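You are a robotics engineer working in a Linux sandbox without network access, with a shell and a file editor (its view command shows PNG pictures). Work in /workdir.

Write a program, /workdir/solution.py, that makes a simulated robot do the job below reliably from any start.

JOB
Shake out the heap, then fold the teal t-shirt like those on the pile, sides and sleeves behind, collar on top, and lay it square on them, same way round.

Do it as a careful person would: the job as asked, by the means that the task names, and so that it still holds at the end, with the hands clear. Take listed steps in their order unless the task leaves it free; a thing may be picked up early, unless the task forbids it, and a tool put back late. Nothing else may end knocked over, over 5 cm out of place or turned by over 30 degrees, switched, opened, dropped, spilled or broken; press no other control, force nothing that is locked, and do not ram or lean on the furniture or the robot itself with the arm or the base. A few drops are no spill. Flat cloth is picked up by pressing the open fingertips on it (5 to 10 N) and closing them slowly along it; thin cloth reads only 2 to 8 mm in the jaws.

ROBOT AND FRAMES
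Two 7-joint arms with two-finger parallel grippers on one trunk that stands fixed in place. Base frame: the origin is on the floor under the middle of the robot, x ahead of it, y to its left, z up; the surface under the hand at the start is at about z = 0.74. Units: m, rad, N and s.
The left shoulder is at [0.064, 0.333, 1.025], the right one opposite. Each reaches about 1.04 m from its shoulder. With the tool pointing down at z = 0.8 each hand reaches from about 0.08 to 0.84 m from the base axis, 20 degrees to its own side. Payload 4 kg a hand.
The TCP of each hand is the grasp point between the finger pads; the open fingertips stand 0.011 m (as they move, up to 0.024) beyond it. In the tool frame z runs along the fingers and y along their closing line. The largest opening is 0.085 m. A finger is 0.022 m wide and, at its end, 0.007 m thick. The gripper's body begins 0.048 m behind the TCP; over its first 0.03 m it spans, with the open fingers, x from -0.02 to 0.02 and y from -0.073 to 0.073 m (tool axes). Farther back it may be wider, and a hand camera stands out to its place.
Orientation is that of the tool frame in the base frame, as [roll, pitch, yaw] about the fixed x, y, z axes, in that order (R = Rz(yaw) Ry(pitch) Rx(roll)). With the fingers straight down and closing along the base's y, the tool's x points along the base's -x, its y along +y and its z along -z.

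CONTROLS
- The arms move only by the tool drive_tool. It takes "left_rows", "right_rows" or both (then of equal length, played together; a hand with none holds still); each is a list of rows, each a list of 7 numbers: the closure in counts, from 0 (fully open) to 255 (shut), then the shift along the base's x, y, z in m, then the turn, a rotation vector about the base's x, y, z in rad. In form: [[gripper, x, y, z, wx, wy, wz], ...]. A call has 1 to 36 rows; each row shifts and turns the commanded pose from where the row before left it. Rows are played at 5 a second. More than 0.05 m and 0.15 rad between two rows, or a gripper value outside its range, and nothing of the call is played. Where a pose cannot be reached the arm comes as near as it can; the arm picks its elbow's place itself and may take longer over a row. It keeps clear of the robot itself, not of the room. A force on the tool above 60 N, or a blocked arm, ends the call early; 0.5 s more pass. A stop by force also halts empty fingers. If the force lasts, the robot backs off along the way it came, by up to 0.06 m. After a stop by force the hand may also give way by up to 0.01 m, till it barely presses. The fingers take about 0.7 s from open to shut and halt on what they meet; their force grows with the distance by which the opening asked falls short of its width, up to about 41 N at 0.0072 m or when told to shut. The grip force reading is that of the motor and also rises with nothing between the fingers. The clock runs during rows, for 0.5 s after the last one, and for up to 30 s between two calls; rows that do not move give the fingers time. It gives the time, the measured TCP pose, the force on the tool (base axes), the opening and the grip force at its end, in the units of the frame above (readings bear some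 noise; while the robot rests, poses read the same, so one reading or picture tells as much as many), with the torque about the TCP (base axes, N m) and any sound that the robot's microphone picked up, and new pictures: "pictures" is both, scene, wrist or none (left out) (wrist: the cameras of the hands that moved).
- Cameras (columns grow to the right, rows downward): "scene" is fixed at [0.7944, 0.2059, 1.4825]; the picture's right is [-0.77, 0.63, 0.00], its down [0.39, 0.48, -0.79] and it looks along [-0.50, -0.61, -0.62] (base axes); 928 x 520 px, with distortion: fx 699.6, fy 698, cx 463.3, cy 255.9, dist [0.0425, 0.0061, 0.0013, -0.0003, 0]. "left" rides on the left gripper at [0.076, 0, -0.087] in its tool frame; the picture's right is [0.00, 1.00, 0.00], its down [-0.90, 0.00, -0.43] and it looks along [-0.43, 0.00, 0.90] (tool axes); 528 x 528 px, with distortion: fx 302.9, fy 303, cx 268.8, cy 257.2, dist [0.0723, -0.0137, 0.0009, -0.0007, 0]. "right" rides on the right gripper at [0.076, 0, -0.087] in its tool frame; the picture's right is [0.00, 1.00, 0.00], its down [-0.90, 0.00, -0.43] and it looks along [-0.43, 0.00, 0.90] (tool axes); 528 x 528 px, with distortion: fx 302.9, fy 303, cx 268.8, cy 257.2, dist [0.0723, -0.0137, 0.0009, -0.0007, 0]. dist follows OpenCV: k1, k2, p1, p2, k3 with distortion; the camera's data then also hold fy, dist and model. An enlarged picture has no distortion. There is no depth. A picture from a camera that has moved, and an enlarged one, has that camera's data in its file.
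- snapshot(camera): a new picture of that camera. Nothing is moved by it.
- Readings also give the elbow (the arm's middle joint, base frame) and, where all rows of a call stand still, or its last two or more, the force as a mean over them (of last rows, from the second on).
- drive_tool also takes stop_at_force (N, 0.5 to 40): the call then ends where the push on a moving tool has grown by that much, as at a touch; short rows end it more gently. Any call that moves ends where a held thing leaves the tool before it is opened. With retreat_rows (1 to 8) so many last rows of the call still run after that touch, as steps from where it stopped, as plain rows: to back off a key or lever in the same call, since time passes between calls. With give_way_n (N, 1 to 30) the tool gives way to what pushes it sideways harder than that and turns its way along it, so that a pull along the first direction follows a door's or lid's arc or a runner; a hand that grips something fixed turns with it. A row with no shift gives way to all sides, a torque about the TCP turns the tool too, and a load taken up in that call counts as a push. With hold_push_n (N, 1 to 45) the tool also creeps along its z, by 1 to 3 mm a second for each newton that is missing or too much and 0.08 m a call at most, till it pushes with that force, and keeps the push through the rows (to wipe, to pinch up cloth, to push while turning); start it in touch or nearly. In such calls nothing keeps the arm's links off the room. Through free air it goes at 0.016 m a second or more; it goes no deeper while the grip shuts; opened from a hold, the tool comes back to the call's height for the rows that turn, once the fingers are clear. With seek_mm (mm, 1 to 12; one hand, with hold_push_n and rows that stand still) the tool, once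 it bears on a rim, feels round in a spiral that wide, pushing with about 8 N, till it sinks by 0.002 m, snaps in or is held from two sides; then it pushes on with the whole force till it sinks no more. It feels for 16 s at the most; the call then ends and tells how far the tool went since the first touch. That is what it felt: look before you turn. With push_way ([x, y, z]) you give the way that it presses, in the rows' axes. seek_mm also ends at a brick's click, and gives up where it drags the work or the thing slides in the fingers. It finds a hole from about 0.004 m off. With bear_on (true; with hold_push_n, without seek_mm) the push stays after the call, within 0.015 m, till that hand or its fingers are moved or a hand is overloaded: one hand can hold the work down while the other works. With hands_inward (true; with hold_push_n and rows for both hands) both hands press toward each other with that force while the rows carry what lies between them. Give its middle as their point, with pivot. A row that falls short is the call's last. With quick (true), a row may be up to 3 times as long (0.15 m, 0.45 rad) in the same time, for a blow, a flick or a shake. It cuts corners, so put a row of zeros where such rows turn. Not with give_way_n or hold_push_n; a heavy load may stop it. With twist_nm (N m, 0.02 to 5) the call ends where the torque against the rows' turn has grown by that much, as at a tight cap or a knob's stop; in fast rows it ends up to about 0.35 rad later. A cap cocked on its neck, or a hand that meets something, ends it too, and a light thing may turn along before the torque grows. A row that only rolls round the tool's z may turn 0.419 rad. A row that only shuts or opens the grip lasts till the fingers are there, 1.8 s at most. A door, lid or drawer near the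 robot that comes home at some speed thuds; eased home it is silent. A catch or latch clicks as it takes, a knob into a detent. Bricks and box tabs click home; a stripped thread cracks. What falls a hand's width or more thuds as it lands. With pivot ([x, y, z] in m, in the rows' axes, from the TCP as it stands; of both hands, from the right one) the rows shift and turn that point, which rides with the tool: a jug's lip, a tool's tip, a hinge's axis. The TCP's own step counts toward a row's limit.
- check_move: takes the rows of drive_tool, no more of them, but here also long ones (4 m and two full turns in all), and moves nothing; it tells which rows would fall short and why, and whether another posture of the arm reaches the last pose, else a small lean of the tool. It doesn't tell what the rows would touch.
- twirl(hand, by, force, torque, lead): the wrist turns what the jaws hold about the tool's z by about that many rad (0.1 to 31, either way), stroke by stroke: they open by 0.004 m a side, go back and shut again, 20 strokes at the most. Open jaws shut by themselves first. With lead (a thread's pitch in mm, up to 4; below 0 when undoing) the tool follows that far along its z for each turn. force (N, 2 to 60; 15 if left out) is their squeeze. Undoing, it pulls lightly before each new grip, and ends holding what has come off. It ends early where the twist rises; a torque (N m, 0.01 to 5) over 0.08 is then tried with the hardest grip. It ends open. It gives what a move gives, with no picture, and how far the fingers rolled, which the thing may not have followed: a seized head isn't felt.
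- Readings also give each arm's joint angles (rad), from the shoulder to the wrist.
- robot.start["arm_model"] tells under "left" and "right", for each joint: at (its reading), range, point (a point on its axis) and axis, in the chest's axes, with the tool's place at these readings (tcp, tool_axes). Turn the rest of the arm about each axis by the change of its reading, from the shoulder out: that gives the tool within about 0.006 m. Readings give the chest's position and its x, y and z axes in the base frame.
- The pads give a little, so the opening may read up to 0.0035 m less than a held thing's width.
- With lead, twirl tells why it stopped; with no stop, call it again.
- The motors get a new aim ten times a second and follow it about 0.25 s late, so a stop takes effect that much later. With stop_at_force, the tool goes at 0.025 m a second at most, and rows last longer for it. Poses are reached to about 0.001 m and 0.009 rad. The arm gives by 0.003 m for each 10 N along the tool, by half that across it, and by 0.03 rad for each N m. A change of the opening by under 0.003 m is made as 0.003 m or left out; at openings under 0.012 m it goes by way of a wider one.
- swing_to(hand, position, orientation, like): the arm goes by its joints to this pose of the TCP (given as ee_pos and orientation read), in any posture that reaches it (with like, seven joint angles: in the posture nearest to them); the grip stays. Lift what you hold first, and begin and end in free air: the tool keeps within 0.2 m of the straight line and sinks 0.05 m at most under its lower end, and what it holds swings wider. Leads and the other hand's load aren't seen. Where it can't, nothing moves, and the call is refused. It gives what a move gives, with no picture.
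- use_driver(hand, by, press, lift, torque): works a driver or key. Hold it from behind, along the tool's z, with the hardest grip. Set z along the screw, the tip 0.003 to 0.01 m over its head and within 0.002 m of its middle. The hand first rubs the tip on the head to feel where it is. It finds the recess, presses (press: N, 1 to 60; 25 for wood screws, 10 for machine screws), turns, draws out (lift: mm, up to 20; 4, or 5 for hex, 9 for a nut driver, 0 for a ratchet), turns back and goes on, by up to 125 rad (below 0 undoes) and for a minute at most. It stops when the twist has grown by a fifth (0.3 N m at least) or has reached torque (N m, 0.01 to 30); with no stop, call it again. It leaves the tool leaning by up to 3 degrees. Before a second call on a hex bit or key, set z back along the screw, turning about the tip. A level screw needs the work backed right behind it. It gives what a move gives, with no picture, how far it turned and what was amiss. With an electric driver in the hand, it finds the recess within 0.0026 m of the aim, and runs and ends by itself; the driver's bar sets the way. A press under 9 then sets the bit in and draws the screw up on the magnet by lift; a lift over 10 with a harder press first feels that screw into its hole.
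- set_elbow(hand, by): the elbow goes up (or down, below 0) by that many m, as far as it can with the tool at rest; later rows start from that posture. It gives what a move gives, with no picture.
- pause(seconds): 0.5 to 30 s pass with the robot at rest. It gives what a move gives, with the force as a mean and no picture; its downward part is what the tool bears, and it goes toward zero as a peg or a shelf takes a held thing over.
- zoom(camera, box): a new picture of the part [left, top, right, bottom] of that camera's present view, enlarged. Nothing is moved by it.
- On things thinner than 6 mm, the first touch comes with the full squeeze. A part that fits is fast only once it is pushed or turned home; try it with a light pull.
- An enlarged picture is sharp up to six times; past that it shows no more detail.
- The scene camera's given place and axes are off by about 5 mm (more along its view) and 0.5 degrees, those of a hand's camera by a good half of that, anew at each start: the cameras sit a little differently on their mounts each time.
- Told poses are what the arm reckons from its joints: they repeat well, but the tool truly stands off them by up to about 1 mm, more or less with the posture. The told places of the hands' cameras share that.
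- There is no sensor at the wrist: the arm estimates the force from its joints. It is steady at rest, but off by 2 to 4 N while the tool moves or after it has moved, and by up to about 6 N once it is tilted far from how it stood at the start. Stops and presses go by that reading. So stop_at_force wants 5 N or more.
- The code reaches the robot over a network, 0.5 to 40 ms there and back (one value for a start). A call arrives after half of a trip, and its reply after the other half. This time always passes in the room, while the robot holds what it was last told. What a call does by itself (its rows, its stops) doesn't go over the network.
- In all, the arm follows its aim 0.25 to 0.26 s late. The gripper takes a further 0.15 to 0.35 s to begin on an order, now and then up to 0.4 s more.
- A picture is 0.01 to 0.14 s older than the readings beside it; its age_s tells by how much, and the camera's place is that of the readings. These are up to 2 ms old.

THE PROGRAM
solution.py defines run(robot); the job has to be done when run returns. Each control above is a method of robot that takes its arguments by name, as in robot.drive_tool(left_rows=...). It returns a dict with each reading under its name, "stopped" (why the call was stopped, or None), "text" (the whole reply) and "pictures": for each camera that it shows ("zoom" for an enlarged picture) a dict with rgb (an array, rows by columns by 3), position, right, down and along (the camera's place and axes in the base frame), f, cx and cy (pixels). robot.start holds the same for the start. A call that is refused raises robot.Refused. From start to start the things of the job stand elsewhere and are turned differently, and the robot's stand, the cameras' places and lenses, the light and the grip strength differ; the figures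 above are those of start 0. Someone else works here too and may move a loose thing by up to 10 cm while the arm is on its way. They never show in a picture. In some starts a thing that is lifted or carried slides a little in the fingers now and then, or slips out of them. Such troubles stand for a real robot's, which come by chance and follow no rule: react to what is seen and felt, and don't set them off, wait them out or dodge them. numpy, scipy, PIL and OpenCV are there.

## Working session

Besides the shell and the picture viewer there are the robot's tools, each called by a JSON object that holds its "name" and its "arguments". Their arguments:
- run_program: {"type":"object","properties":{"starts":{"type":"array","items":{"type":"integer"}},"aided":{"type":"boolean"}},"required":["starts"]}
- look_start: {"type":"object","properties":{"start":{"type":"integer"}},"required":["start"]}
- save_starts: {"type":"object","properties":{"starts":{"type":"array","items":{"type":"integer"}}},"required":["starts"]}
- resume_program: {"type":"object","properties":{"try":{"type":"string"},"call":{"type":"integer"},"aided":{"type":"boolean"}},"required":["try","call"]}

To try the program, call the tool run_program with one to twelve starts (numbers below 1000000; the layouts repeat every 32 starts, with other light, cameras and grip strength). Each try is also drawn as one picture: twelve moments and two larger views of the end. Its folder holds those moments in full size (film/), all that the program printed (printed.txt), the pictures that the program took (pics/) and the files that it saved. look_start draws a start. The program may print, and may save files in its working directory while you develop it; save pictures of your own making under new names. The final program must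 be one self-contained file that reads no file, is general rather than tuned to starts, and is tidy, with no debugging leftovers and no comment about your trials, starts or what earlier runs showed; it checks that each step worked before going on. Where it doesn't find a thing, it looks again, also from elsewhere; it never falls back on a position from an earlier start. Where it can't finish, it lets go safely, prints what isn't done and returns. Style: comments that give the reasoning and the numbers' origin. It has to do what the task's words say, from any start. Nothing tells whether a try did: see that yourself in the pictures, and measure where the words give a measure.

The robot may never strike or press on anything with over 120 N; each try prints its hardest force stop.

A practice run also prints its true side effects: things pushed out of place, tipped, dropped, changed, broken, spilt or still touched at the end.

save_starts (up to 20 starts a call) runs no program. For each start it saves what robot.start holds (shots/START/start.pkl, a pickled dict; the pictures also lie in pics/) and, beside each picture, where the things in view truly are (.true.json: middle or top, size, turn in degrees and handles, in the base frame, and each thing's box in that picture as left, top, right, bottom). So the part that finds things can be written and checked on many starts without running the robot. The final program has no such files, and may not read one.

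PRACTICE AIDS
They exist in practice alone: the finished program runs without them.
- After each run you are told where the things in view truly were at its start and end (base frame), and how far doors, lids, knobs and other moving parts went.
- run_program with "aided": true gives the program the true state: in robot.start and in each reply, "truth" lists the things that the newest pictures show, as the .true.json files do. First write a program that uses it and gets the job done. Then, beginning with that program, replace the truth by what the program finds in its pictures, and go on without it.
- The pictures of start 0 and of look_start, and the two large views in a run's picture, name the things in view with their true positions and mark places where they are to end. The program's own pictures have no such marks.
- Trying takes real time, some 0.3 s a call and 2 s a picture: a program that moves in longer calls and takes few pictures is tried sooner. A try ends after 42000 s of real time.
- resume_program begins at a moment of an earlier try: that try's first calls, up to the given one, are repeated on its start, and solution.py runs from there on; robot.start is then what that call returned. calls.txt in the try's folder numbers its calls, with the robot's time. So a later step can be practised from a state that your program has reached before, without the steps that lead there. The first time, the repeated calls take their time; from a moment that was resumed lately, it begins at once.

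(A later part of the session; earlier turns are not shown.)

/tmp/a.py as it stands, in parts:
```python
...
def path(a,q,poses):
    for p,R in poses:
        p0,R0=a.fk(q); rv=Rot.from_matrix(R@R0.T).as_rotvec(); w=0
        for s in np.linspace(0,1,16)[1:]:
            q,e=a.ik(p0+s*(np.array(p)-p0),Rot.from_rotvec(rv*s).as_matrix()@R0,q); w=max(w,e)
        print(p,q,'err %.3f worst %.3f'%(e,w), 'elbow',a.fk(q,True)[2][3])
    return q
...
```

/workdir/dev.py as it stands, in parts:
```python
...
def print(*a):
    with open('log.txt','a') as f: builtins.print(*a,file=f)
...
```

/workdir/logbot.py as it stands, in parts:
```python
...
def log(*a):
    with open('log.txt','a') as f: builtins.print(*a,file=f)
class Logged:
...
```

```bash
cd /workdir; sed -n 420,897p fold.py
```

```text
            count = int(unsure / 0.03) + 1
            self.drive({hand: [self.row(hand, (0, 0, -unsure / count))] * count for hand in targets}, stop_at_force=7)
        press = dict(hold_push_n=PUSH, push_way=[0, 0, -1])
        for _ in range(8):
            self.still(targets, 4, **press)
            if min(self.state[hand + '_contact_force'][2] for hand in targets) < PUSH - 3.5:
                continue
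            self.opening.update({hand: min(0.013, self.opening[hand]) for hand in targets})
            if not self.still(targets, 1, **press):
                break
            # Fingers that stick and slip read as a dropped thing; press again from where they stand.
            self.opening.update({hand: max(self.state[hand + '_width'], 0.013) for hand in targets})
        else:
            raise Setback('the fingers found nothing to press on')
        for hand in targets:
            self.at[hand] = np.append(self.tip(hand), self.at[hand][3:])
        self.shut(targets)

    def release(self, hands):
        """Open only a little, so that the fingers don't push the cloth about, and rise."""
        self.open(hands, 0.035)
        self.move({hand: [self.at[hand] + [0, 0, 0.1, 0, 0]] for hand in hands})

    def shake(self, hands):
        stroke = np.array([0, 0, 0.1, 0, 0])
        self.move({hand: [self.at[hand] - stroke, self.at[hand]] * 2 + [self.at[hand]] * 2 for hand in hands}, 0.55)

    def photo(self, hand, picture=None):
        other = OTHER[hand]
        tcp, turn = self.tcp(other)
        joints = [self.shoulder[other], np.array(self.state[other + '_elbow']),
                  tcp - turn.apply([0, 0, WRIST_TO_TCP]), tcp - turn.apply([0, 0, 0.02])]
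        balls = [(point, 0.06) for a, b in zip(joints, joints[1:]) for point in np.linspace(a, b, 10)]
        balls += [(tcp + turn.apply(place), 0.05) for place in ([0.08, 0, -0.11], [0, 0.04, -0.06], [0, -0.04, -0.06])]
        return Photo(picture or self.call('snapshot', camera=hand)['pictures'][hand], balls)

    def swing(self, hand, point, inward=0.0):
        """Go by the joints into the working posture: elbow up, or turned inward by so many rad.

        Rows let the elbow drift, by 0.1 sideways when the hand makes half a turn.
        """
        position, turn = self.pose(hand, point)
        self.call('swing_to', hand=hand, position=position.tolist(), orientation=turn.as_euler('xyz').tolist(),
                  like=[inward, 0.3, inward, 1.2, 0, 1.2, 0])
        self.at[hand] = np.append(self.tip(hand), point[3:])

    def unpark(self, points):
        """From the start posture, which has the cameras on the near side, to the working one."""
        rows = {}
        for hand, y in zip(HANDS, (0.15, -0.26)):
            # Half a turn swings the camera past the hand's right, so first get clear of the wall.
            shift = (np.array([0.45, y, 1.15]) - self.tcp(hand)[0]) / 8
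            rows[hand] = [self.row(hand, shift)] * 8
        self.drive(rows, quick=True)
        for hand, point in points.items():
            self.swing(hand, point)


# ----------------------------------------------------------------------- the job

class Job:
    def __init__(self, robot):
        self.arms = Arms(robot)
        self.photos = []
        self.pile = None        # pose of the print on the pile's top shirt
        self.wall = None        # y of the wall
        self.right = None       # y where the working strip ends on the wall's side
        self.near = None        # x where it ends on the robot's side

    # -- looking

    def lookouts(self):
        """Both cameras 0.65 m above the table, one over the pile and one over the strip beside it."""
        left, right = (0.2, -0.25) if self.right is None else (self.pile[1], self.right + 0.26)
        return {'left': spot((0.5, left), 1.25, 0, 15), 'right': spot((0.53, right), 1.25, 0, 12)}

    def look(self):
        arms = self.arms
        arms.opening.update(dict.fromkeys(HANDS, WIDE))
        paths = {}
        for hand, lookout in self.lookouts().items():
            # Outward first: rising close to the shoulder would throw the elbow round.
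            paths[hand] = [spot(lookout, min(arms.at[hand][2] + 0.15, lookout[2]), 0, 5)]
        arms.move(paths, 0.45)
        for hand, lookout in self.lookouts().items():
            arms.swing(hand, lookout)
        self.take_photos()

    def take_photos(self):
        self.photos = [self.arms.photo(hand) for hand in HANDS]

    def update_pile(self):
        """Follow the pile if it has been moved; where the shirt hides it, it is taken to have stayed."""
        pile = find_pile(self.photos)
        if pile is not None and (self.pile is None or np.linalg.norm((pile - self.pile)[:2]) < 0.13):
            self.pile = pile

    def survey(self):
        """Find the pile and the wall, which bound the strip of table that is free to work on."""
        arms = self.arms
        arms.unpark(self.lookouts())
        for xy in (None, (0.42, 0.05), (0.42, 0.35), (0.62, 0.2)):
            if xy:
                arms.move({'left': [spot(xy, 1.2, 0, 15)]}, 0.4)
            self.take_photos()
            self.update_pile()
            if self.pile is not None:
                break
        else:
            raise LookupError('the pile of folded shirts was not found')
        wall = find_wall(self.photos[1], self.pile)
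        # If it isn't seen, allow no more room than the shirt needs.
        self.wall = self.pile[1] - 0.66 if wall is None else wall
        # Farther from the pile than 0.70 the left arm could not help.
        self.right = max(self.wall, self.pile[1] - 0.70)
        # The pile stands at the table's edge, and the hands come no nearer than 0.26.
        self.near = max(0.26, self.pile[0] - 0.17)

    def pile_area(self, margin):
        """The pile with its board and the shirt below, which stand out by up to 0.015."""
        return area_of(placed(self.pile, mirrored([(-0.12, 0.153), (0.27, 0.153)])), margin)

    def by_pile(self, xy, margin):
        return sample(self.pile_area(margin), [xy])[0] > 0.5

    def shirt_view(self, photos, height=TABLE + 0.004):
        """The map without the pile, which has the shirt's colour, and with the shirt as its only cloth."""
        view = TopView(photos, height).hide(self.pile_area(0.015))
        # Seen at a slant, the pile's top also hides or mimics cloth beside it.
        corners = np.c_[placed(self.pile, mirrored([(-0.12, 0.15), (0.26, 0.15)])), np.full(4, PILE_TOP)]
        for photo in photos:
            stretch = (photo.eye[2] - height) / (photo.eye[2] - PILE_TOP)
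            view.hide(area_of((photo.eye + (corners - photo.eye) * stretch)[:, :2], 0.005))
        parts = blobs(view.cloth, 0.004)
        if not parts:
            raise Setback('the shirt is not in view')
        view.hide(view.cloth & ~parts[0])
        return view

    def pinchable(self, view, margin):
        """The points of cloth, that far from its edge, where the open fingers have room and table under them."""
        room = ~self.pile_area(0.03) & (GRID[..., 1] > self.wall + 0.085) & (GRID[..., 0] > self.near + 0.01)
        points = GRID[view.cloth & room & (view.clearance() > margin)]
        if not len(points):
            raise Setback('no part of the shirt can be pinched')
        return points

    def nearest(self, view, xy, margin):
        points = self.pinchable(view, margin)
        return points[np.linalg.norm(points - xy, axis=1).argmin()]

    # -- taking hold

    def pinch(self, targets, opening=PINCH_WIDTH):
        """Near the pile a finger might come down on its edge."""
        near_pile = any(self.by_pile(point[:2], 0.06) for point in targets.values())
        self.arms.pinch(targets, opening, PILE_TOP - TABLE if near_pile else 0)

    def take_extreme(self, hand, direction, watch):
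        """Pinch the tip of cloth that reaches farthest in a direction.  After a miss, look again."""
        arms = self.arms
        for tries_left in (2, 1, 0):
            arms.opening[hand] = WIDE
            if np.linalg.norm(arms.at[hand] - watch) > 0.01:
                arms.move({hand: [watch]}, 0.4)
            view = self.shirt_view([arms.photo(hand)], TABLE + 0.008)
            points = GRID[cv2.morphologyEx(view.cloth.astype(np.uint8), cv2.MORPH_OPEN, disc(0.005)) > 0]
            tip = points[np.argmax(points @ direction)]
            # Half-way round a small arc about the tip lies the middle of the cloth behind it.
            inset = TIP_INSET + 0.008 * (2 - tries_left)
            arc = points[abs(np.linalg.norm(points - tip, axis=1) - inset) < CELL]
            inward = arc.mean(0) - tip if len(arc) else -direction
            xy = self.nearest(view, tip + inset * heading(bearing(inward)), 0)
            if OTHER[hand] in arms.holding and np.linalg.norm(xy - arms.at[OTHER[hand]][:2]) < 0.17:
                raise Setback('the tip lies too close to the hand that holds the shirt')
            try:
                return self.pinch({hand: arms.facing(hand, xy, TABLE)})
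            except Setback:
                if not tries_left:
                    raise

    def waiting(self):
        """Where each hand is out of the other's way."""
        return {'left': [spot((0.5, self.pile[1] + 0.08), 1.15, -30, 15)],
                'right': [spot((0.68, self.right + 0.11), 1.15, 0, 15)]}

    def grasp(self):
        """The right hand takes the shirt, however it lies."""
        arms = self.arms

        def thickest(view):
            # The open hand is 0.073 wide on either side.
            depth = view.clearance() * view.cloth * np.where(GRID[..., 1] < self.wall + 0.11, 1e-3, 1)
            return np.maximum(GRID[depth > 0.9 * depth.max()].mean(0), [0.3, self.wall + 0.11])

        view = self.shirt_view(self.photos, TABLE + 0.06)
        if view.cloth.sum() * CELL ** 2 < 0.08:
            # Look again from close by, since the heap may have been moved meanwhile.
            arms.move({**self.waiting(), 'right': [arms.facing('right', thickest(view), 1.02, 20)]}, 0.4)
            xy = thickest(self.shirt_view([arms.photo('right')], TABLE + 0.06))
            # So small a heap stands about 0.14 high: shut the fingers in its top layers.
            arms.move({'right': [arms.facing('right', xy, TABLE + height) for height in (0.18, 0.08)]}, 0.3)
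            try:
                return arms.shut(['right'])
            except Setback:
                self.look()
        # A shirt that lies loose is taken by the part that stands out most, so that one corner hangs lowest.
        view = self.shirt_view(self.photos)
        points, middle = self.pinchable(view, 0.01), GRID[view.cloth].mean(0)
        reach = np.linalg.norm(points - arms.shoulder['right'][:2], axis=1)
        xy = points[np.argmax(np.linalg.norm(points - middle, axis=1) - 3 * np.maximum(reach - 0.85, 0))]
        watch = arms.facing('right', np.maximum(xy - [0.05, 0], [0.42, self.wall + 0.12]), 1.05, 15)
        arms.move({**self.waiting(), 'right': [watch]}, 0.4)
        self.take_extreme('right', heading(bearing(xy - middle)), watch)

    # -- shaking out

    def trail(self, holder, depth):
        """Shake the shirt, which hangs by about depth, and trail it onto the table; the other hand takes
        the tip that hung lowest.  Tells whether the two hands now hold the ends of a diagonal."""
        arms, taker = self.arms, OTHER[holder]
        # Each arm draws away from the robot and off to its own side, which leaves the tip free.
        x, y, angle = {'left': (0.48, 0.33, 28), 'right': (0.55, 0.45, -44)}[holder]
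        start, way = np.array([x, self.right + y]), heading(angle)
        top = np.array([0.56, self.right + 0.45])
        arms.opening[taker] = WIDE
        arms.move({taker: self.waiting()[taker],
                   holder: [arms.facing(holder, (arms.at[holder][:2] + top) / 2, 1.15, 20)]})
        arms.move({holder: [arms.facing(holder, top, TABLE + DIAGONAL + 0.07)]}, 0.35)
        arms.shake([holder])
        # Friction holds trailing cloth in a catenary, so the hand goes sideways farther than down.
        path = [arms.facing(holder, start + distance * way, TABLE + depth - drop)
                for distance, drop in ((0, 0), (0.22, 0.11), (0.45, 0.29))]
        watch = arms.facing(taker, start + 0.04 * way, 1.05, 20)
        arms.move({holder: path, taker: [arms.at[taker]] * 2 + [watch]})
        self.take_extreme(taker, -way, watch)
        # Only the whole diagonal touches down early enough to lie this far behind the hand.
        behind = np.linalg.norm((arms.at[holder] - arms.at[taker])[:2])
        print(f'tip {behind:.3f} behind')
        return depth == DIAGONAL and behind > 0.345

    def span(self):
        return self.arms.at['left'][:3] - self.arms.at['right'][:3]

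    def carry(self, line, speed=0.25):
        """Move the held line; each entry gives the right hand's xy, the bearing of the left hand from
        it, and the height.  Both hands turn with the line, and their distance stays."""
        arms, span = self.arms, self.span()
        paths = {hand: [] for hand in HANDS}
        for xy, angle, height in line:
            for hand, distance in zip(HANDS, (np.linalg.norm(span), 0)):
                at = xy + distance * heading(angle)
                z = max(TABLE + height, PILE_TOP + 0.02 if self.by_pile(at, 0.04) else 0)
                paths[hand].append(spot(at, z, arms.at[hand][3] + wrapped(angle - bearing(span))))
        arms.move(paths, speed)

    def lay(self, span, depth, y, end):
        """Lift the shirt by both hands, span apart, so that it hangs by depth, shake it and draw it flat
        onto the table.  The right hand goes along y and ends at x = end, with the shirt behind it."""
        arms = self.arms
        # Cloth doesn't slide, so the draw must be as long as the hang and the bend where it lands.
        shoulder = arms.shoulder['left']
        reach = shoulder[0] + np.sqrt(1.03 ** 2 - (y + span - shoulder[1]) ** 2 - (TABLE + depth - shoulder[2]) ** 2)
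        far = min(end + depth + 0.04, reach)
        paths = {}
        for hand, offset in zip(HANDS, (span, 0)):
            top = spot((min(far, 0.82), y + offset), TABLE + depth + 0.12, -10)
            paths[hand] = [arms.at[hand] * 0.7 + top * 0.3 + [0, 0, 0.05, 0, 0], top]
        arms.move(paths, 0.35)
        arms.shake(HANDS)
        self.carry([((far, y), 90, depth + 0.02)])
        self.carry([((far + share * (end - far), y), 90, height)
                    for share, height in ((0.3, 0.77 * depth), (0.73, 0.33 * depth), (1, 0.05))])

    def lay_flat(self):
        """From a hem corner in the left hand and that side's sleeve in the right: 0.45 apart, 0.65 deep."""
        self.lay(max(np.linalg.norm(self.span()), 0.44), 0.65, self.right + 0.14, self.near)
        self.arms.release(HANDS)

    def take_sleeve(self):
        """The shirt lies doubled on its diagonal.  Leave the right hand with a sleeve, and tell whether
        the left hand holds the hem corner of that side."""
        arms = self.arms
        ends = {hand: arms.at[hand][:2] for hand in HANDS}
        arms.release(['right'])
        arms.opening['right'] = WIDE
        watch = spot((ends['right'][0] + 0.27, self.right + 0.36), 1.15, 0, 20)
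        arms.move({'right': [spot((0.5, self.right + 0.2), 1.0, 0), watch]}, 0.4)
        # Only the part with the collar and the free sleeve shows its true outline.
        view = self.shirt_view([arms.photo('right')]).hide(GRID[..., 0] < ends['right'][0] + 0.15)
        fits = []
        for hand, side in zip(HANDS, (1, -1)):
            # If this hand had the hem corner, the shirt's axis lies 39 degrees off the draw.
            guesses = [(*(ends[hand] + (dx, dy) - placed((0, 0, -side * angle), (HEM, side * SEAM))), -side * angle)
                       for angle in range(24, 58, 5) for dx in np.arange(-0.12, 0.05, 0.02)
                       for dy in np.arange(-0.08, 0.09, 0.02)]
            pose, agreement = view.fit(SHIRT, guesses)
            fits.append((agreement * (abs(pose[2] + side * 39) < 18), side))
        agreement, side = max(fits)
        print('sleeve fits', np.round(fits, 2).tolist())
        paired = agreement > 0.4 and side == 1
        if not paired:
            arms.release(['left'])
            arms.move({'left': self.waiting()['left']}, 0.4)
        if agreement > 0.4:
            self.take_extreme('right', heading(45 * side), watch)
        else:
            # A second part was caught with the first tip; the later tip is the cleaner one.
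            self.take_extreme('right', heading(-115), spot((0.45, self.right + 0.2), 1.05, 0))
        return paired

    def shake_out(self):
        """From a hold of the right hand to the shirt lying spread, with its collar to the right."""
        # From a point near the collar it hangs by 0.58; the trail allows for 0.1 more or less.
        holder, depth = 'right', 0.58
        for _ in range(5):
            if self.trail(holder, depth):
                # The trailed cloth has 0.08 or more of slack.  Doubled on the diagonal it hangs by 0.46.
                span = min(np.linalg.norm(self.span()) + 0.06, 0.64)
                self.lay(span, 0.46, self.right + 0.105, max(self.near + 0.02, self.pile[0] - 0.11))
                if self.take_sleeve():
                    return self.lay_flat()
                holder = 'right'
            else:
                self.arms.open([holder])
                holder = OTHER[holder]
            depth = DIAGONAL
        raise Setback('no corner of the shirt was caught')

    def side_holds(self, view, pose, side):
        """Where to pinch the hem corner and the sleeve of one side of the spread shirt, if they show."""
        wanted = placed(pose, [(HEM + 0.025, side * (SEAM - 0.025)), (SLEEVE_TIP[0] - 0.005, side * 0.315)])
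        # Where the hem lies on the pile it can't be seen, and the outline has to do.
        on_pile = GRID[area_of(placed(pose, SHIRT), -0.025) & area_of(placed(self.pile, FOLDED), -0.03)]
        points = np.vstack([self.pinchable(view, 0.017), on_pile])
        holds = [points[np.linalg.norm(points - xy, axis=1).argmin()] for xy in wanted]
        if np.linalg.norm(holds[0] - wanted[0]) < 0.08 and np.linalg.norm(holds[1] - wanted[1]) < 0.1:
            return {hand: self.arms.facing(hand, xy, PILE_TOP if self.by_pile(xy, 0) else TABLE)
                    for hand, xy in zip(HANDS, holds)}

    # -- folding

    def fold_across(self, view, pose):
        """Lift the shirt by both side seams on the cross fold and draw it down with the collar half on top."""
        arms = self.arms
        middle = placed(pose, (CROSS_FOLD, 0))
        targets = {}
        for hand, side in zip(HANDS, (1, -1)):
            line = middle + side * np.outer(np.arange(0.12, 0.27, CELL), heading(pose[2] + 90))
            cloth = np.flatnonzero(sample(view.cloth, line) > 0.5)
            if not len(cloth):
                raise Setback('a side seam is not where the outline has it')
            xy = line[cloth[-1]] - side * 0.025 * heading(pose[2] + 90)
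            # The fingers close across the fold, unless the hand has to tilt: then they must close level.
            near = np.linalg.norm(xy - arms.shoulder[hand][:2]) < 0.68
            targets[hand] = spot(xy, TABLE, pose[2] + 90) if near else arms.facing(hand, xy, TABLE)
        # The turn that follows would carry the right elbow to the wall.
        arms.swing('right', spot(targets['right'][:2] + [0.05, -0.05], 1.0, targets['right'][3]), INWARD)
        self.pinch(targets)
        # The collar ends turned to the right, which brings the right side fold within both hands' reach.
        way, angle, length = heading(HALVED_TURN), HALVED_TURN + 90, COLLAR - CROSS_FOLD
        span = np.linalg.norm(self.span())
        end = np.array([max(self.near + 0.03, 0.31), self.right + 0.265])
        start = np.array([0.74, self.right + 0.105])
        pivot = start + span * heading(angle)
        turning = [(pivot - span * heading(a), a, length + 0.06) for a in (25, 48, angle)]
        self.carry([(arms.at['right'][:2] + [0.03, 0], bearing(self.span()), 0.2)] + turning)
        self.carry([(start, angle, length)])
        # Once the hem touches, the hands go sideways farther than down, to draw it out flat underneath.
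        self.carry([(start + share * (end - start), angle, height)
                    for share, height in ((0.22, 0.26), (0.6, 0.17), (0.95, 0.045), (1, 0.02))])
        arms.release(HANDS)

    def fold_onto_pile(self, view, pose):
        """Lift the halved shirt by its right side fold and lower it onto the pile in a zigzag."""
        arms = self.arms
        # The second hand still has the hem under it, which would hang askew otherwise.
        holds = {'left': CROSS_FOLD + 0.022, 'right': CROSS_FOLD + 0.22}
        self.pinch({hand: spot(placed(pose, (x, -SIDE_FOLD)), TABLE + 0.003, pose[2]) for hand, x in holds.items()},
                   FOLD_PINCH_WIDTH)

        def follow(frames):
            # High up the right hand has to tilt; the left tilts with it to keep its camera clear.
            arms.move({hand: [spot(placed(frame, (x, y)), z, frame[2], min(60 * (z - PILE_TOP), 14) * (hand == 'left'))
                              for frame, y, z in frames] for hand, x in holds.items()})

        # Half of the gathered cloth stands above the fingertips; the rest of the width hangs below them.
        pleat = FOLD_PINCH_WIDTH / 2
        hang = SIDE_FOLD + SLEEVE_TIP[1] - pleat
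        top = PILE_TOP + 0.006
        pile = self.pile + np.append(heading(self.pile[2]) * (-0.109 - CROSS_FOLD - 0.003), 0)
        between = (pose + pile) / 2 + [0.05, 0, 0]
        landing = 2 * SIDE_FOLD - SLEEVE_TIP[1] + 0.01
        # Peel it off the table in an arc, until it hangs free.
        follow([(pose, -SIDE_FOLD + 0.02, TABLE + 0.15), (pose + [0.05, 0, 0], -0.02, TABLE + 0.33),
                (between, landing, top + hang + 0.04), (pile, landing, top + hang + 0.04)])
        arms.call('pause', seconds=0.5)
        # The far side lands first and is laid out past the left fold; coming back rolls that fold into place.
        follow([(pile, landing, top + hang - 0.02), (pile, 0.06, top + hang - 0.11),
                (pile, SIDE_FOLD + OVERLAY, top + 0.235)])
        follow([(pile, 0.07, top + 0.18), (pile, -SIDE_FOLD + pleat + 0.03, top + 0.06),
                (pile, -SIDE_FOLD + pleat, top + 0.02)])
        arms.release(HANDS)

    # -- the whole

    def step(self):
        """Look at the shirt and do what its state calls for.  Tells whether it now lies on the pile."""
        self.update_pile()
        view = self.shirt_view(self.photos)
        prints = view.prints()
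        if prints:
            pose, agreement = view.fit(HALVED, [(*prints[0], angle) for angle in range(-180, 180, 4)])
            hem_shows = view.covered(placed(pose, mirrored([(CROSS_FOLD - 0.1, 0.2), (CROSS_FOLD - 0.03, 0.2)])))
            print(f'halved at {pose.round(3)}, outline {agreement:.2f}, hem {hem_shows:.2f}, print {np.round(prints, 3)}')
            if agreement > 0.4 and hem_shows < 0.3 and abs(pose[2] - HALVED_TURN) < 25:
                self.fold_onto_pile(view, pose)
                return True
        pose, agreement = view.fit(SHIRT, view.search(SHIRT))
        pose[2] = wrapped(pose[2])
        body = view.covered(placed(pose, mirrored([(HEM, SEAM), SHOULDER])))
        print(f'shirt at {pose.round(3)}, outline {agreement:.2f}, body {body:.2f}, print {np.round(prints, 3)}')
        holds = None
        if abs(pose[2] + 80) < 30 and body > 0.8:
            near, far = (self.side_holds(view, pose, side) for side in (-1, 1))
            face_up = view.print.sum() * CELL ** 2 > 0.2 * PRINT_AREA
            sleeve = view.covered(placed(pose, np.array([*SLEEVE, SHOULDER]) * [1, -1]))
            print(f'face up {face_up}, near sleeve {sleeve:.2f}, near {bool(near)}, far {bool(far)}')
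            if prints and body > 0.85 and sleeve > 0.4:
                self.fold_across(view, np.append(prints[0], pose[2]))
                return False
            # Laid again from its near side the shirt keeps its face up, from the far side it turns over.
            holds = (near or far) if face_up else far
        if holds:
            self.pinch(holds)
            self.lay_flat()
        else:
            self.grasp()
            self.shake_out()
        return False

    def let_go(self):
        """Put down what is still held, in the middle of the strip."""
        arms = self.arms
        if len(arms.holding) == 2:
            arms.open(['right'])
        for hand in sorted(arms.holding):
            try:
                arms.opening[OTHER[hand]] = WIDE
                arms.move({OTHER[hand]: self.waiting()[OTHER[hand]]}, 0.4)
                arms.move({hand: [arms.facing(hand, (0.6, self.right + 0.33), TABLE + height) for height in (0.5, 0.2)]})
            except Setback:
                pass
            arms.open([hand])

    def run(self):
        self.survey()
        for _ in range(MOST_STEPS):
            try:
                finished = self.step()
                self.look()
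                if finished:
                    return
            except Setback as setback:
                print('setback:', setback)
                self.let_go()
                self.look()
        print('not done: the shirt could not be folded onto the pile')


MOST_STEPS = 7


def run(robot):
    try:
        Job(robot).run()
    except (LookupError, Setback) as reason:
        print('not done:', reason)
```

```bash
cd /workdir; ls; ls tools sim runs | head -150; cat tools/lg.py; cat tools/film.py; cat tools/tops.py; cat tools/replay.py
```

```text
__pycache__
dev.py
dry.py
exp1.py
exp2.py
fold.py
logbot.py
pics
runs
shots
sim
solution.py
start0
tools
v
runs:
002_start1
004_start0
005_start0
006_start27
006_start28
006_start29
006_start30
007_start11
007_start19
007_start20
007_start24
007_start27
007_start28
007_start29
007_start3
007_start30
007_start31
007_start4
007_start7
008_start11
008_start19
008_start20
008_start24
008_start27
008_start28
008_start29
008_start3
008_start30
008_start31
008_start7
009_start0
009_start1
009_start10
009_start12
009_start16
009_start19
009_start2
009_start23
009_start29
009_start31
009_start5
009_start9
010_start0
010_start1
010_start10
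010_start19
010_start5
010_start9
011_start0
011_start1
011_start10
011_start16
011_start19
011_start2
011_start23
011_start27
011_start29
011_start31
011_start5
011_start9

sim:
cloth.py
drytest.py
fake.py
heap.py
heap1_0.npy
heap1_1.npy
heap1_2.npy
heap1_3.npy
heap1_4.npy
heap1_5.npy
heap2_0.npy
heap2_1.npy
jit.py
render.py
t0.py
t1.py
t10.py
t11.py
t2.py
t3.py
t4.py
t5.py
t6.py
t7.py
t8.py
t9.py
tryit.py
world.py

tools:
film.py
geo.py
kin.py
lg.py
q.py
replay.py
sheet.py
sheet0.py
short.sh
tops.py
vt.py
# usage: lg.py run [from [to]] : compact log
import sys,pickle,re,numpy as np
d='/workdir/runs/'+sys.argv[1]; a=int(sys.argv[2]) if len(sys.argv)>2 else 1; b=int(sys.argv[3]) if len(sys.argv)>3 else 999
L=pickle.load(open(d+'/log.pkl','rb')); T=open(d+'/log.txt').read(); W={int(m[0]):m[1] for m in re.findall(r'#(\d+) .*wall=\d+\(\+(\d+)\)',T)}
X={}; n=0
for l in T.split('\n'):
    if l.startswith('#'): n=int(l.split()[0][1:])
    elif l.strip() and not l.startswith(('    l ','    r ','    T ')): X.setdefault(n,[]).append(l.strip()[:170])
t0=0
for i,(name,k,r,w) in enumerate(L,1):
    t=r.get('time',t0) if r else t0
    if a<=i<=b:
        s=f"{i} {'<'.join(w.split('<')[:3])[:34]}"
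        if r and 'time' in r:
            s+=f" {t-t0:.1f}s/{W.get(i)}"
            for h in('left','right'):
                if h+'_rows' in k or r[h+'_width']<.02: s+=f" {h[0]}({','.join('%.3f'%x for x in r[h+'_ee_pos'])} w{r[h+'_width']*1000:.1f} F{r[h+'_contact_force'][2]:.0f})"
            if r['stopped']: s+=' STOP '+re.sub(r'stopped in row|the force on the tool changed by as much|; the commanded.*','',r['stopped'])[:50]
        print(s)
        for x in X.get(i,[]): print('      ',x)
    t0=t
# usage: film.py height width run:calls ...   calls like 12,15s,16l,17r (default camera: what exists, scene first)
import sys,cv2,numpy as np,os,pickle,glob
H=int(sys.argv[1]); W=int(sys.argv[2]); ims=[]
for a in sys.argv[3:]:
    run,calls=a.split(':'); d='/workdir/runs/'+run
    for c in calls.split(','):
        cam={'s':'scene','l':'left','r':'right'}.get(c[-1]); n=int(c.rstrip('slr'))+1
        f=[x for x in sorted(glob.glob(f'{d}/pics/{n:03d}_*.png'),reverse=True) if cam is None or cam in x]
        if not f: continue
        im=cv2.imread(f[0]); im=cv2.resize(im,(int(im.shape[1]*H/im.shape[0]),H),interpolation=cv2.INTER_AREA)
        cv2.putText(im,run.split('start')[-1]+':'+c,(3,14),0,0.5,(0,0,255),1); ims.append(im)
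rows=[[]]
for im in ims:
    if sum(i.shape[1] for i in rows[-1])+im.shape[1]>W and rows[-1]: rows.append([])
    rows[-1].append(im)
rows=[np.hstack(r) for r in rows]; w=max(r.shape[1] for r in rows)
if os.path.exists('/workdir/v/a.png'): os.remove('/workdir/v/a.png')
cv2.imwrite('/workdir/v/a.png',np.vstack([np.pad(r,((0,0),(0,w-r.shape[1]),(0,0))) for r in rows]))
# usage: tops.py looks|tips|both scale per run[:from-to]... : top views with true corners (red hem, blue sleeve, white neck) and next pinch points (green)
from replay import *
mode,scale,per=sys.argv[1],float(sys.argv[2]),int(sys.argv[3]); ims=[]
for a in sys.argv[4:]:
    name,_,rg=a.partition(':'); lo,hi=map(int,(rg or '6-999').split('-')); R=Run(name); todo=[]
    if mode!='tips': todo+=[(n,[n,n+1]) for n in R.looks()]
    if mode!='looks': todo+=[(i,[i]) for i,x in enumerate(R.L,1) if x[0]=='snapshot' and 'take_photos' not in x[3] and 'grasp' not in x[3] and not(i<len(R.L) and R.L[i][0]=='snapshot')]
    for n,ns in sorted(todo):
        if not lo<=n<=hi: continue
        im=image(fold.TopView([R.photo(i) for i in ns],.745)); T=R.truth(ns[-1])
        if T and 'own_corners' in T:
            for p,c in zip(T['own_corners']+[T['neck']],[(0,0,255)]*2+[(255,0,0)]*2+[(255,255,255)]): cv2.circle(im,px(p),4,c,-1 if p[2]<.82 else 1)
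        for x in R.L[ns[-1]:ns[-1]+4]:
            if x[3].startswith('press') and x[2]:
                for h in fold.HANDS:
                    if h+'_rows' in x[1]:
                        p=np.array(x[2][h+'_ee_pos']); y=fold.Rotation.from_euler('xyz',x[2][h+'_orientation']).as_matrix(); p=p+.022*y[:,2]; w=x[2][h+'_width']/2
                        cv2.line(im,px(p-w*y[:,1]),px(p+w*y[:,1]),(0,255,0),2)
                break
        im=im[30:380,70:570]; im=cv2.resize(im,None,fx=scale,fy=scale,interpolation=cv2.INTER_AREA)
        w=[x for x in R.L[n-1][3].split('<') if x.startswith(('take_h','take_s','look','fold','surv'))]
        cv2.putText(im,f'{R.n}:{n} {w[0] if w else ""}',(3,14),0,.5,(0,0,255),1); ims.append(im)
sheet(ims,per)
import sys,pickle,json,glob,cv2,numpy as np,os
sys.path.insert(0,'/workdir')
import fold
def picture(d,n,cam):
    f=f'{d}/pics/{n+1:03d}_{cam}'; j=json.load(open(f+'.json')); j['rgb']=cv2.imread(f+'.png')[...,::-1].copy()
    for k in('position','right','down','along'): j[k]=np.array(j[k])
    if 'f' not in j: j['f']=j['fx']
    return j
class Run:
    def __init__(s,name):
        s.d='/workdir/runs/'+name; s.L=pickle.load(open(s.d+'/log.pkl','rb')); s.n=int(name.split('start')[-1].split('_')[0]); s.name=name
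        s.st=pickle.load(open(f'/workdir/shots/{s.n%32}/start.pkl','rb'))
    def arms(s,n):
        class R: start=s.st
        A=fold.Arms(R)
        for x in s.L[:n]:
            if x[2]: A.state.update(x[2])
        return A
    def photo(s,n):
        cam=s.L[n-1][1]['camera']; return s.arms(n).photo(cam,picture(s.d,n,cam))
    def truth(s,n):
        for x in s.L[:n][::-1]:
            for t in (x[2] or {}).get('truth',[]):
                if t['name']=='teal t-shirt': return t
    def looks(s): return [i for i,x in enumerate(s.L[:-1],1) if 'take_photos' in x[3] and x[1].get('camera')=='left']
def px(p): return (int((fold.ORIGIN[1]+599*fold.CELL-p[1])/fold.CELL),int((fold.ORIGIN[0]+399*fold.CELL-p[0])/fold.CELL))
def image(view):
    im=np.clip(view.rgb,0,255).astype(np.uint8)[...,::-1]*view.known[...,None]; return np.ascontiguousarray(im[::-1,::-1])
def sheet(ims,per):
    ims=ims+[0*ims[0]]*(-len(ims)%per)
    if os.path.exists('/workdir/v/a.png'): os.remove('/workdir/v/a.png')
    cv2.imwrite('/workdir/v/a.png',np.vstack([np.hstack(ims[i:i+per]) for i in range(0,len(ims),per)]))
```

```bash
cd /workdir; cat > solution.py <<'E'
import sys; sys.path.insert(0,'/workdir')
import traceback
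import fold, logbot, dry
from logbot import log
def run(robot):
    try: dry.dry(logbot.Logged(robot,1500,scene=False), FLOOR=.91, whole=True)
    except (Exception,logbot.Abort): log(traceback.format_exc()); print('failed')
E
```

```text
(no output)
```

{"name": "run_program", "arguments": {"starts": [1,2,10,11,12,16,18,19,20,29,30,31], "aided": true}}

```text
start 1: the program ran to its end; ended at 148 s after 65 calls; force stops 0; side effects: none; picture: runs/012_start1/film.png
truly, at the start (base frame, m): teal t-shirt middle [0.611, -0.505, 0.786], its own corners (two of the hem, then the upper outer ends) [[0.504, -0.505, 0.742], [0.541, -0.509, 0.741], [0.539, -0.58, 0.77], [0.533, -0.567, 0.744]], the middle of its top edge [0.674, -0.501, 0.818], 13% lying open; folded teal t-shirt middle [0.444, 0.057, 0.775], turned -89.0 degrees; folded teal t-shirt middle [0.462, 0.05, 0.755], turned -92.0 degrees; stock board middle [0.452, 0.053, 0.743], turned -90.0 degrees
truly, at the end (base frame, m): teal t-shirt middle [0.611, -0.505, 0.786], its own corners (two of the hem, then the upper outer ends) [[0.504, -0.505, 0.742], [0.541, -0.509, 0.741], [0.539, -0.58, 0.77], [0.533, -0.567, 0.744]], the middle of its top edge [0.674, -0.501, 0.818], 13% lying open

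start 2: the program ran to its end; ended at 144 s after 65 calls; force stops 0; side effects: none; picture: runs/012_start2/film.png
truly, at the start (base frame, m): teal t-shirt middle [0.628, -0.351, 0.786], its own corners (two of the hem, then the upper outer ends) [[0.546, -0.282, 0.742], [0.572, -0.308, 0.741], [0.524, -0.361, 0.77], [0.529, -0.348, 0.744]], the middle of its top edge [0.678, -0.389, 0.819], 12% lying open; folded teal t-shirt middle [0.487, 0.161, 0.775], turned -79.0 degrees; folded teal t-shirt middle [0.503, 0.164, 0.755], turned -81.0 degrees; stock board middle [0.496, 0.159, 0.743], turned -80.0 degrees
truly, at the end (base frame, m): teal t-shirt middle [0.628, -0.351, 0.786], its own corners (two of the hem, then the upper outer ends) [[0.546, -0.282, 0.742], [0.572, -0.308, 0.741], [0.524, -0.361, 0.77], [0.529, -0.348, 0.744]], the middle of its top edge [0.678, -0.389, 0.819], 12% lying open

start 10: the program ran to its end; ended at 152 s after 65 calls; force stops 0; side effects: none; picture: runs/012_start10/film.png
truly, at the start (base frame, m): teal t-shirt middle [0.691, -0.271, 0.786], its own corners (two of the hem, then the upper outer ends) [[0.609, -0.2, 0.742], [0.634, -0.227, 0.741], [0.586, -0.279, 0.77], [0.591, -0.266, 0.744]], the middle of its top edge [0.74, -0.309, 0.819], 12% lying open
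truly, at the end (base frame, m): teal t-shirt middle [0.691, -0.271, 0.786], its own corners (two of the hem, then the upper outer ends) [[0.609, -0.2, 0.742], [0.634, -0.227, 0.741], [0.586, -0.279, 0.77], [0.591, -0.266, 0.744]], the middle of its top edge [0.74, -0.309, 0.819], 12% lying open

start 11: the program ran to its end; ended at 139 s after 65 calls; force stops 0; side effects: none; picture: runs/012_start11/film.png
truly, at the start (base frame, m): teal t-shirt middle [0.636, -0.307, 0.786], its own corners (two of the hem, then the upper outer ends) [[0.529, -0.297, 0.742], [0.565, -0.305, 0.741], [0.556, -0.375, 0.77], [0.552, -0.362, 0.744]], the middle of its top edge [0.698, -0.31, 0.819], 12% lying open; folded teal t-shirt middle [0.423, 0.196, 0.775], turned -84.0 degrees; folded teal t-shirt middle [0.44, 0.196, 0.755], turned -86.0 degrees; stock board middle [0.432, 0.193, 0.743], turned -85.0 degrees
truly, at the end (base frame, m): teal t-shirt middle [0.636, -0.307, 0.786], its own corners (two of the hem, then the upper outer ends) [[0.529, -0.297, 0.742], [0.565, -0.305, 0.741], [0.556, -0.375, 0.77], [0.552, -0.362, 0.744]], the middle of its top edge [0.698, -0.31, 0.819], 12% lying open

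start 12: the program ran to its end; ended at 143 s after 65 calls; force stops 0; side effects: none; picture: runs/012_start12/film.png
truly, at the start (base frame, m): teal t-shirt middle [0.658, -0.351, 0.786], its own corners (two of the hem, then the upper outer ends) [[0.551, -0.337, 0.742], [0.587, -0.346, 0.741], [0.576, -0.416, 0.77], [0.572, -0.402, 0.744]], the middle of its top edge [0.72, -0.356, 0.818], 12% lying open; folded teal t-shirt middle [0.475, 0.158, 0.775], turned -95.0 degrees; folded teal t-shirt middle [0.491, 0.144, 0.755], turned -98.0 degrees; stock board middle [0.483, 0.153, 0.743], turned -96.0 degrees
truly, at the end (base frame, m): teal t-shirt middle [0.658, -0.351, 0.786], its own corners (two of the hem, then the upper outer ends) [[0.551, -0.337, 0.742], [0.587, -0.346, 0.741], [0.576, -0.416, 0.77], [0.572, -0.402, 0.744]], the middle of its top edge [0.72, -0.356, 0.818], 12% lying open

start 16: the program ran to its end; ended at 136 s after 65 calls; force stops 0; side effects: none; picture: runs/012_start16/film.png
truly, at the start (base frame, m): teal t-shirt middle [0.654, -0.273, 0.786], its own corners (two of the hem, then the upper outer ends) [[0.565, -0.213, 0.742], [0.593, -0.237, 0.741], [0.551, -0.294, 0.77], [0.554, -0.281, 0.744]], the middle of its top edge [0.707, -0.306, 0.818], 12% lying open; folded teal t-shirt middle [0.495, 0.184, 0.775], turned -97.0 degrees; folded teal t-shirt middle [0.51, 0.171, 0.755], turned -100.0 degrees; stock board middle [0.502, 0.179, 0.743], turned -98.0 degrees
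truly, at the end (base frame, m): teal t-shirt middle [0.654, -0.273, 0.786], its own corners (two of the hem, then the upper outer ends) [[0.565, -0.213, 0.742], [0.593, -0.237, 0.741], [0.551, -0.294, 0.77], [0.554, -0.281, 0.744]], the middle of its top edge [0.707, -0.306, 0.818], 12% lying open

start 18: the program ran to its end; ended at 146 s after 65 calls; force stops 0; side effects: none; picture: runs/012_start18/film.png
truly, at the start (base frame, m): teal t-shirt middle [0.541, -0.359, 0.786], its own corners (two of the hem, then the upper outer ends) [[0.45, -0.301, 0.742], [0.479, -0.324, 0.741], [0.439, -0.383, 0.77], [0.441, -0.369, 0.744]], the middle of its top edge [0.595, -0.39, 0.818], 13% lying open; folded teal t-shirt middle [0.434, 0.135, 0.775], turned -77.0 degrees; folded teal t-shirt middle [0.45, 0.136, 0.755], turned -80.0 degrees; stock board middle [0.443, 0.133, 0.743], turned -78.0 degrees
truly, at the end (base frame, m): teal t-shirt middle [0.541, -0.359, 0.786], its own corners (two of the hem, then the upper outer ends) [[0.45, -0.301, 0.742], [0.479, -0.324, 0.741], [0.439, -0.383, 0.77], [0.441, -0.369, 0.744]], the middle of its top edge [0.595, -0.39, 0.818], 13% lying open

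start 19: the program ran to its end; ended at 142 s after 65 calls; force stops 0; side effects: none; picture: runs/012_start19/film.png
truly, at the start (base frame, m): teal t-shirt middle [0.559, -0.269, 0.786], its own corners (two of the hem, then the upper outer ends) [[0.452, -0.255, 0.742], [0.488, -0.264, 0.741], [0.477, -0.334, 0.77], [0.473, -0.321, 0.744]], the middle of its top edge [0.621, -0.274, 0.818], 12% lying open; folded teal t-shirt middle [0.445, 0.224, 0.775], turned -96.0 degrees; folded teal t-shirt middle [0.46, 0.21, 0.755], turned -99.0 degrees; stock board middle [0.452, 0.219, 0.743], turned -98.0 degrees
truly, at the end (base frame, m): teal t-shirt middle [0.559, -0.269, 0.786], its own corners (two of the hem, then the upper outer ends) [[0.452, -0.255, 0.742], [0.488, -0.264, 0.741], [0.477, -0.334, 0.77], [0.473, -0.321, 0.744]], the middle of its top edge [0.621, -0.274, 0.818], 12% lying open

start 20: the program ran to its end; ended at 136 s after 65 calls; force stops 0; side effects: none; picture: runs/012_start20/film.png
truly, at the start (base frame, m): teal t-shirt middle [0.619, -0.295, 0.786], its own corners (two of the hem, then the upper outer ends) [[0.546, -0.216, 0.742], [0.568, -0.245, 0.741], [0.515, -0.292, 0.77], [0.521, -0.279, 0.744]], the middle of its top edge [0.664, -0.338, 0.818], 13% lying open; folded teal t-shirt middle [0.52, 0.2, 0.775], turned -98.0 degrees; folded teal t-shirt middle [0.535, 0.188, 0.755], turned -100.0 degrees; stock board middle [0.527, 0.195, 0.743], turned -99.0 degrees
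truly, at the end (base frame, m): teal t-shirt middle [0.619, -0.295, 0.786], its own corners (two of the hem, then the upper outer ends) [[0.546, -0.216, 0.742], [0.568, -0.245, 0.741], [0.515, -0.292, 0.77], [0.521, -0.279, 0.744]], the middle of its top edge [0.664, -0.338, 0.818], 13% lying open

start 29: the program ran to its end; ended at 138 s after 65 calls; force stops 0; side effects: none; picture: runs/012_start29/film.png
truly, at the start (base frame, m): teal t-shirt middle [0.636, -0.277, 0.786], its own corners (two of the hem, then the upper outer ends) [[0.529, -0.275, 0.742], [0.566, -0.28, 0.741], [0.562, -0.351, 0.77], [0.557, -0.337, 0.744]], the middle of its top edge [0.699, -0.276, 0.818], 13% lying open; folded teal t-shirt middle [0.495, 0.226, 0.775], turned -89.0 degrees; folded teal t-shirt middle [0.513, 0.22, 0.755], turned -92.0 degrees; stock board middle [0.503, 0.222, 0.743], turned -90.0 degrees
truly, at the end (base frame, m): teal t-shirt middle [0.636, -0.277, 0.786], its own corners (two of the hem, then the upper outer ends) [[0.529, -0.275, 0.742], [0.566, -0.28, 0.741], [0.562, -0.351, 0.77], [0.557, -0.337, 0.744]], the middle of its top edge [0.699, -0.276, 0.818], 13% lying open

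start 30: the program ran to its end; ended at 142 s after 65 calls; force stops 0; side effects: none; picture: runs/012_start30/film.png
truly, at the start (base frame, m): teal t-shirt middle [0.588, -0.261, 0.786], its own corners (two of the hem, then the upper outer ends) [[0.502, -0.197, 0.742], [0.529, -0.222, 0.741], [0.485, -0.277, 0.77], [0.488, -0.263, 0.744]], the middle of its top edge [0.64, -0.296, 0.818], 13% lying open; folded teal t-shirt middle [0.422, 0.263, 0.775], turned -80.0 degrees; folded teal t-shirt middle [0.438, 0.267, 0.755], turned -82.0 degrees; stock board middle [0.431, 0.26, 0.743], turned -81.0 degrees
truly, at the end (base frame, m): teal t-shirt middle [0.588, -0.261, 0.786], its own corners (two of the hem, then the upper outer ends) [[0.502, -0.197, 0.742], [0.529, -0.222, 0.741], [0.485, -0.277, 0.77], [0.488, -0.263, 0.744]], the middle of its top edge [0.64, -0.296, 0.818], 13% lying open

start 31: the program ran to its end; ended at 143 s after 65 calls; force stops 0; side effects: none; picture: runs/012_start31/film.png
truly, at the start (base frame, m): teal t-shirt middle [0.569, -0.274, 0.786], its own corners (two of the hem, then the upper outer ends) [[0.469, -0.236, 0.742], [0.501, -0.253, 0.741], [0.474, -0.318, 0.77], [0.474, -0.304, 0.744]], the middle of its top edge [0.629, -0.293, 0.818], 12% lying open; folded teal t-shirt middle [0.435, 0.303, 0.775], turned -96.0 degrees; folded teal t-shirt middle [0.45, 0.289, 0.755], turned -98.0 degrees; stock board middle [0.442, 0.298, 0.743], turned -97.0 degrees
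truly, at the end (base frame, m): teal t-shirt middle [0.569, -0.274, 0.786], its own corners (two of the hem, then the upper outer ends) [[0.469, -0.236, 0.742], [0.501, -0.253, 0.741], [0.474, -0.318, 0.77], [0.474, -0.304, 0.744]], the middle of its top edge [0.629, -0.293, 0.818], 12% lying open
```

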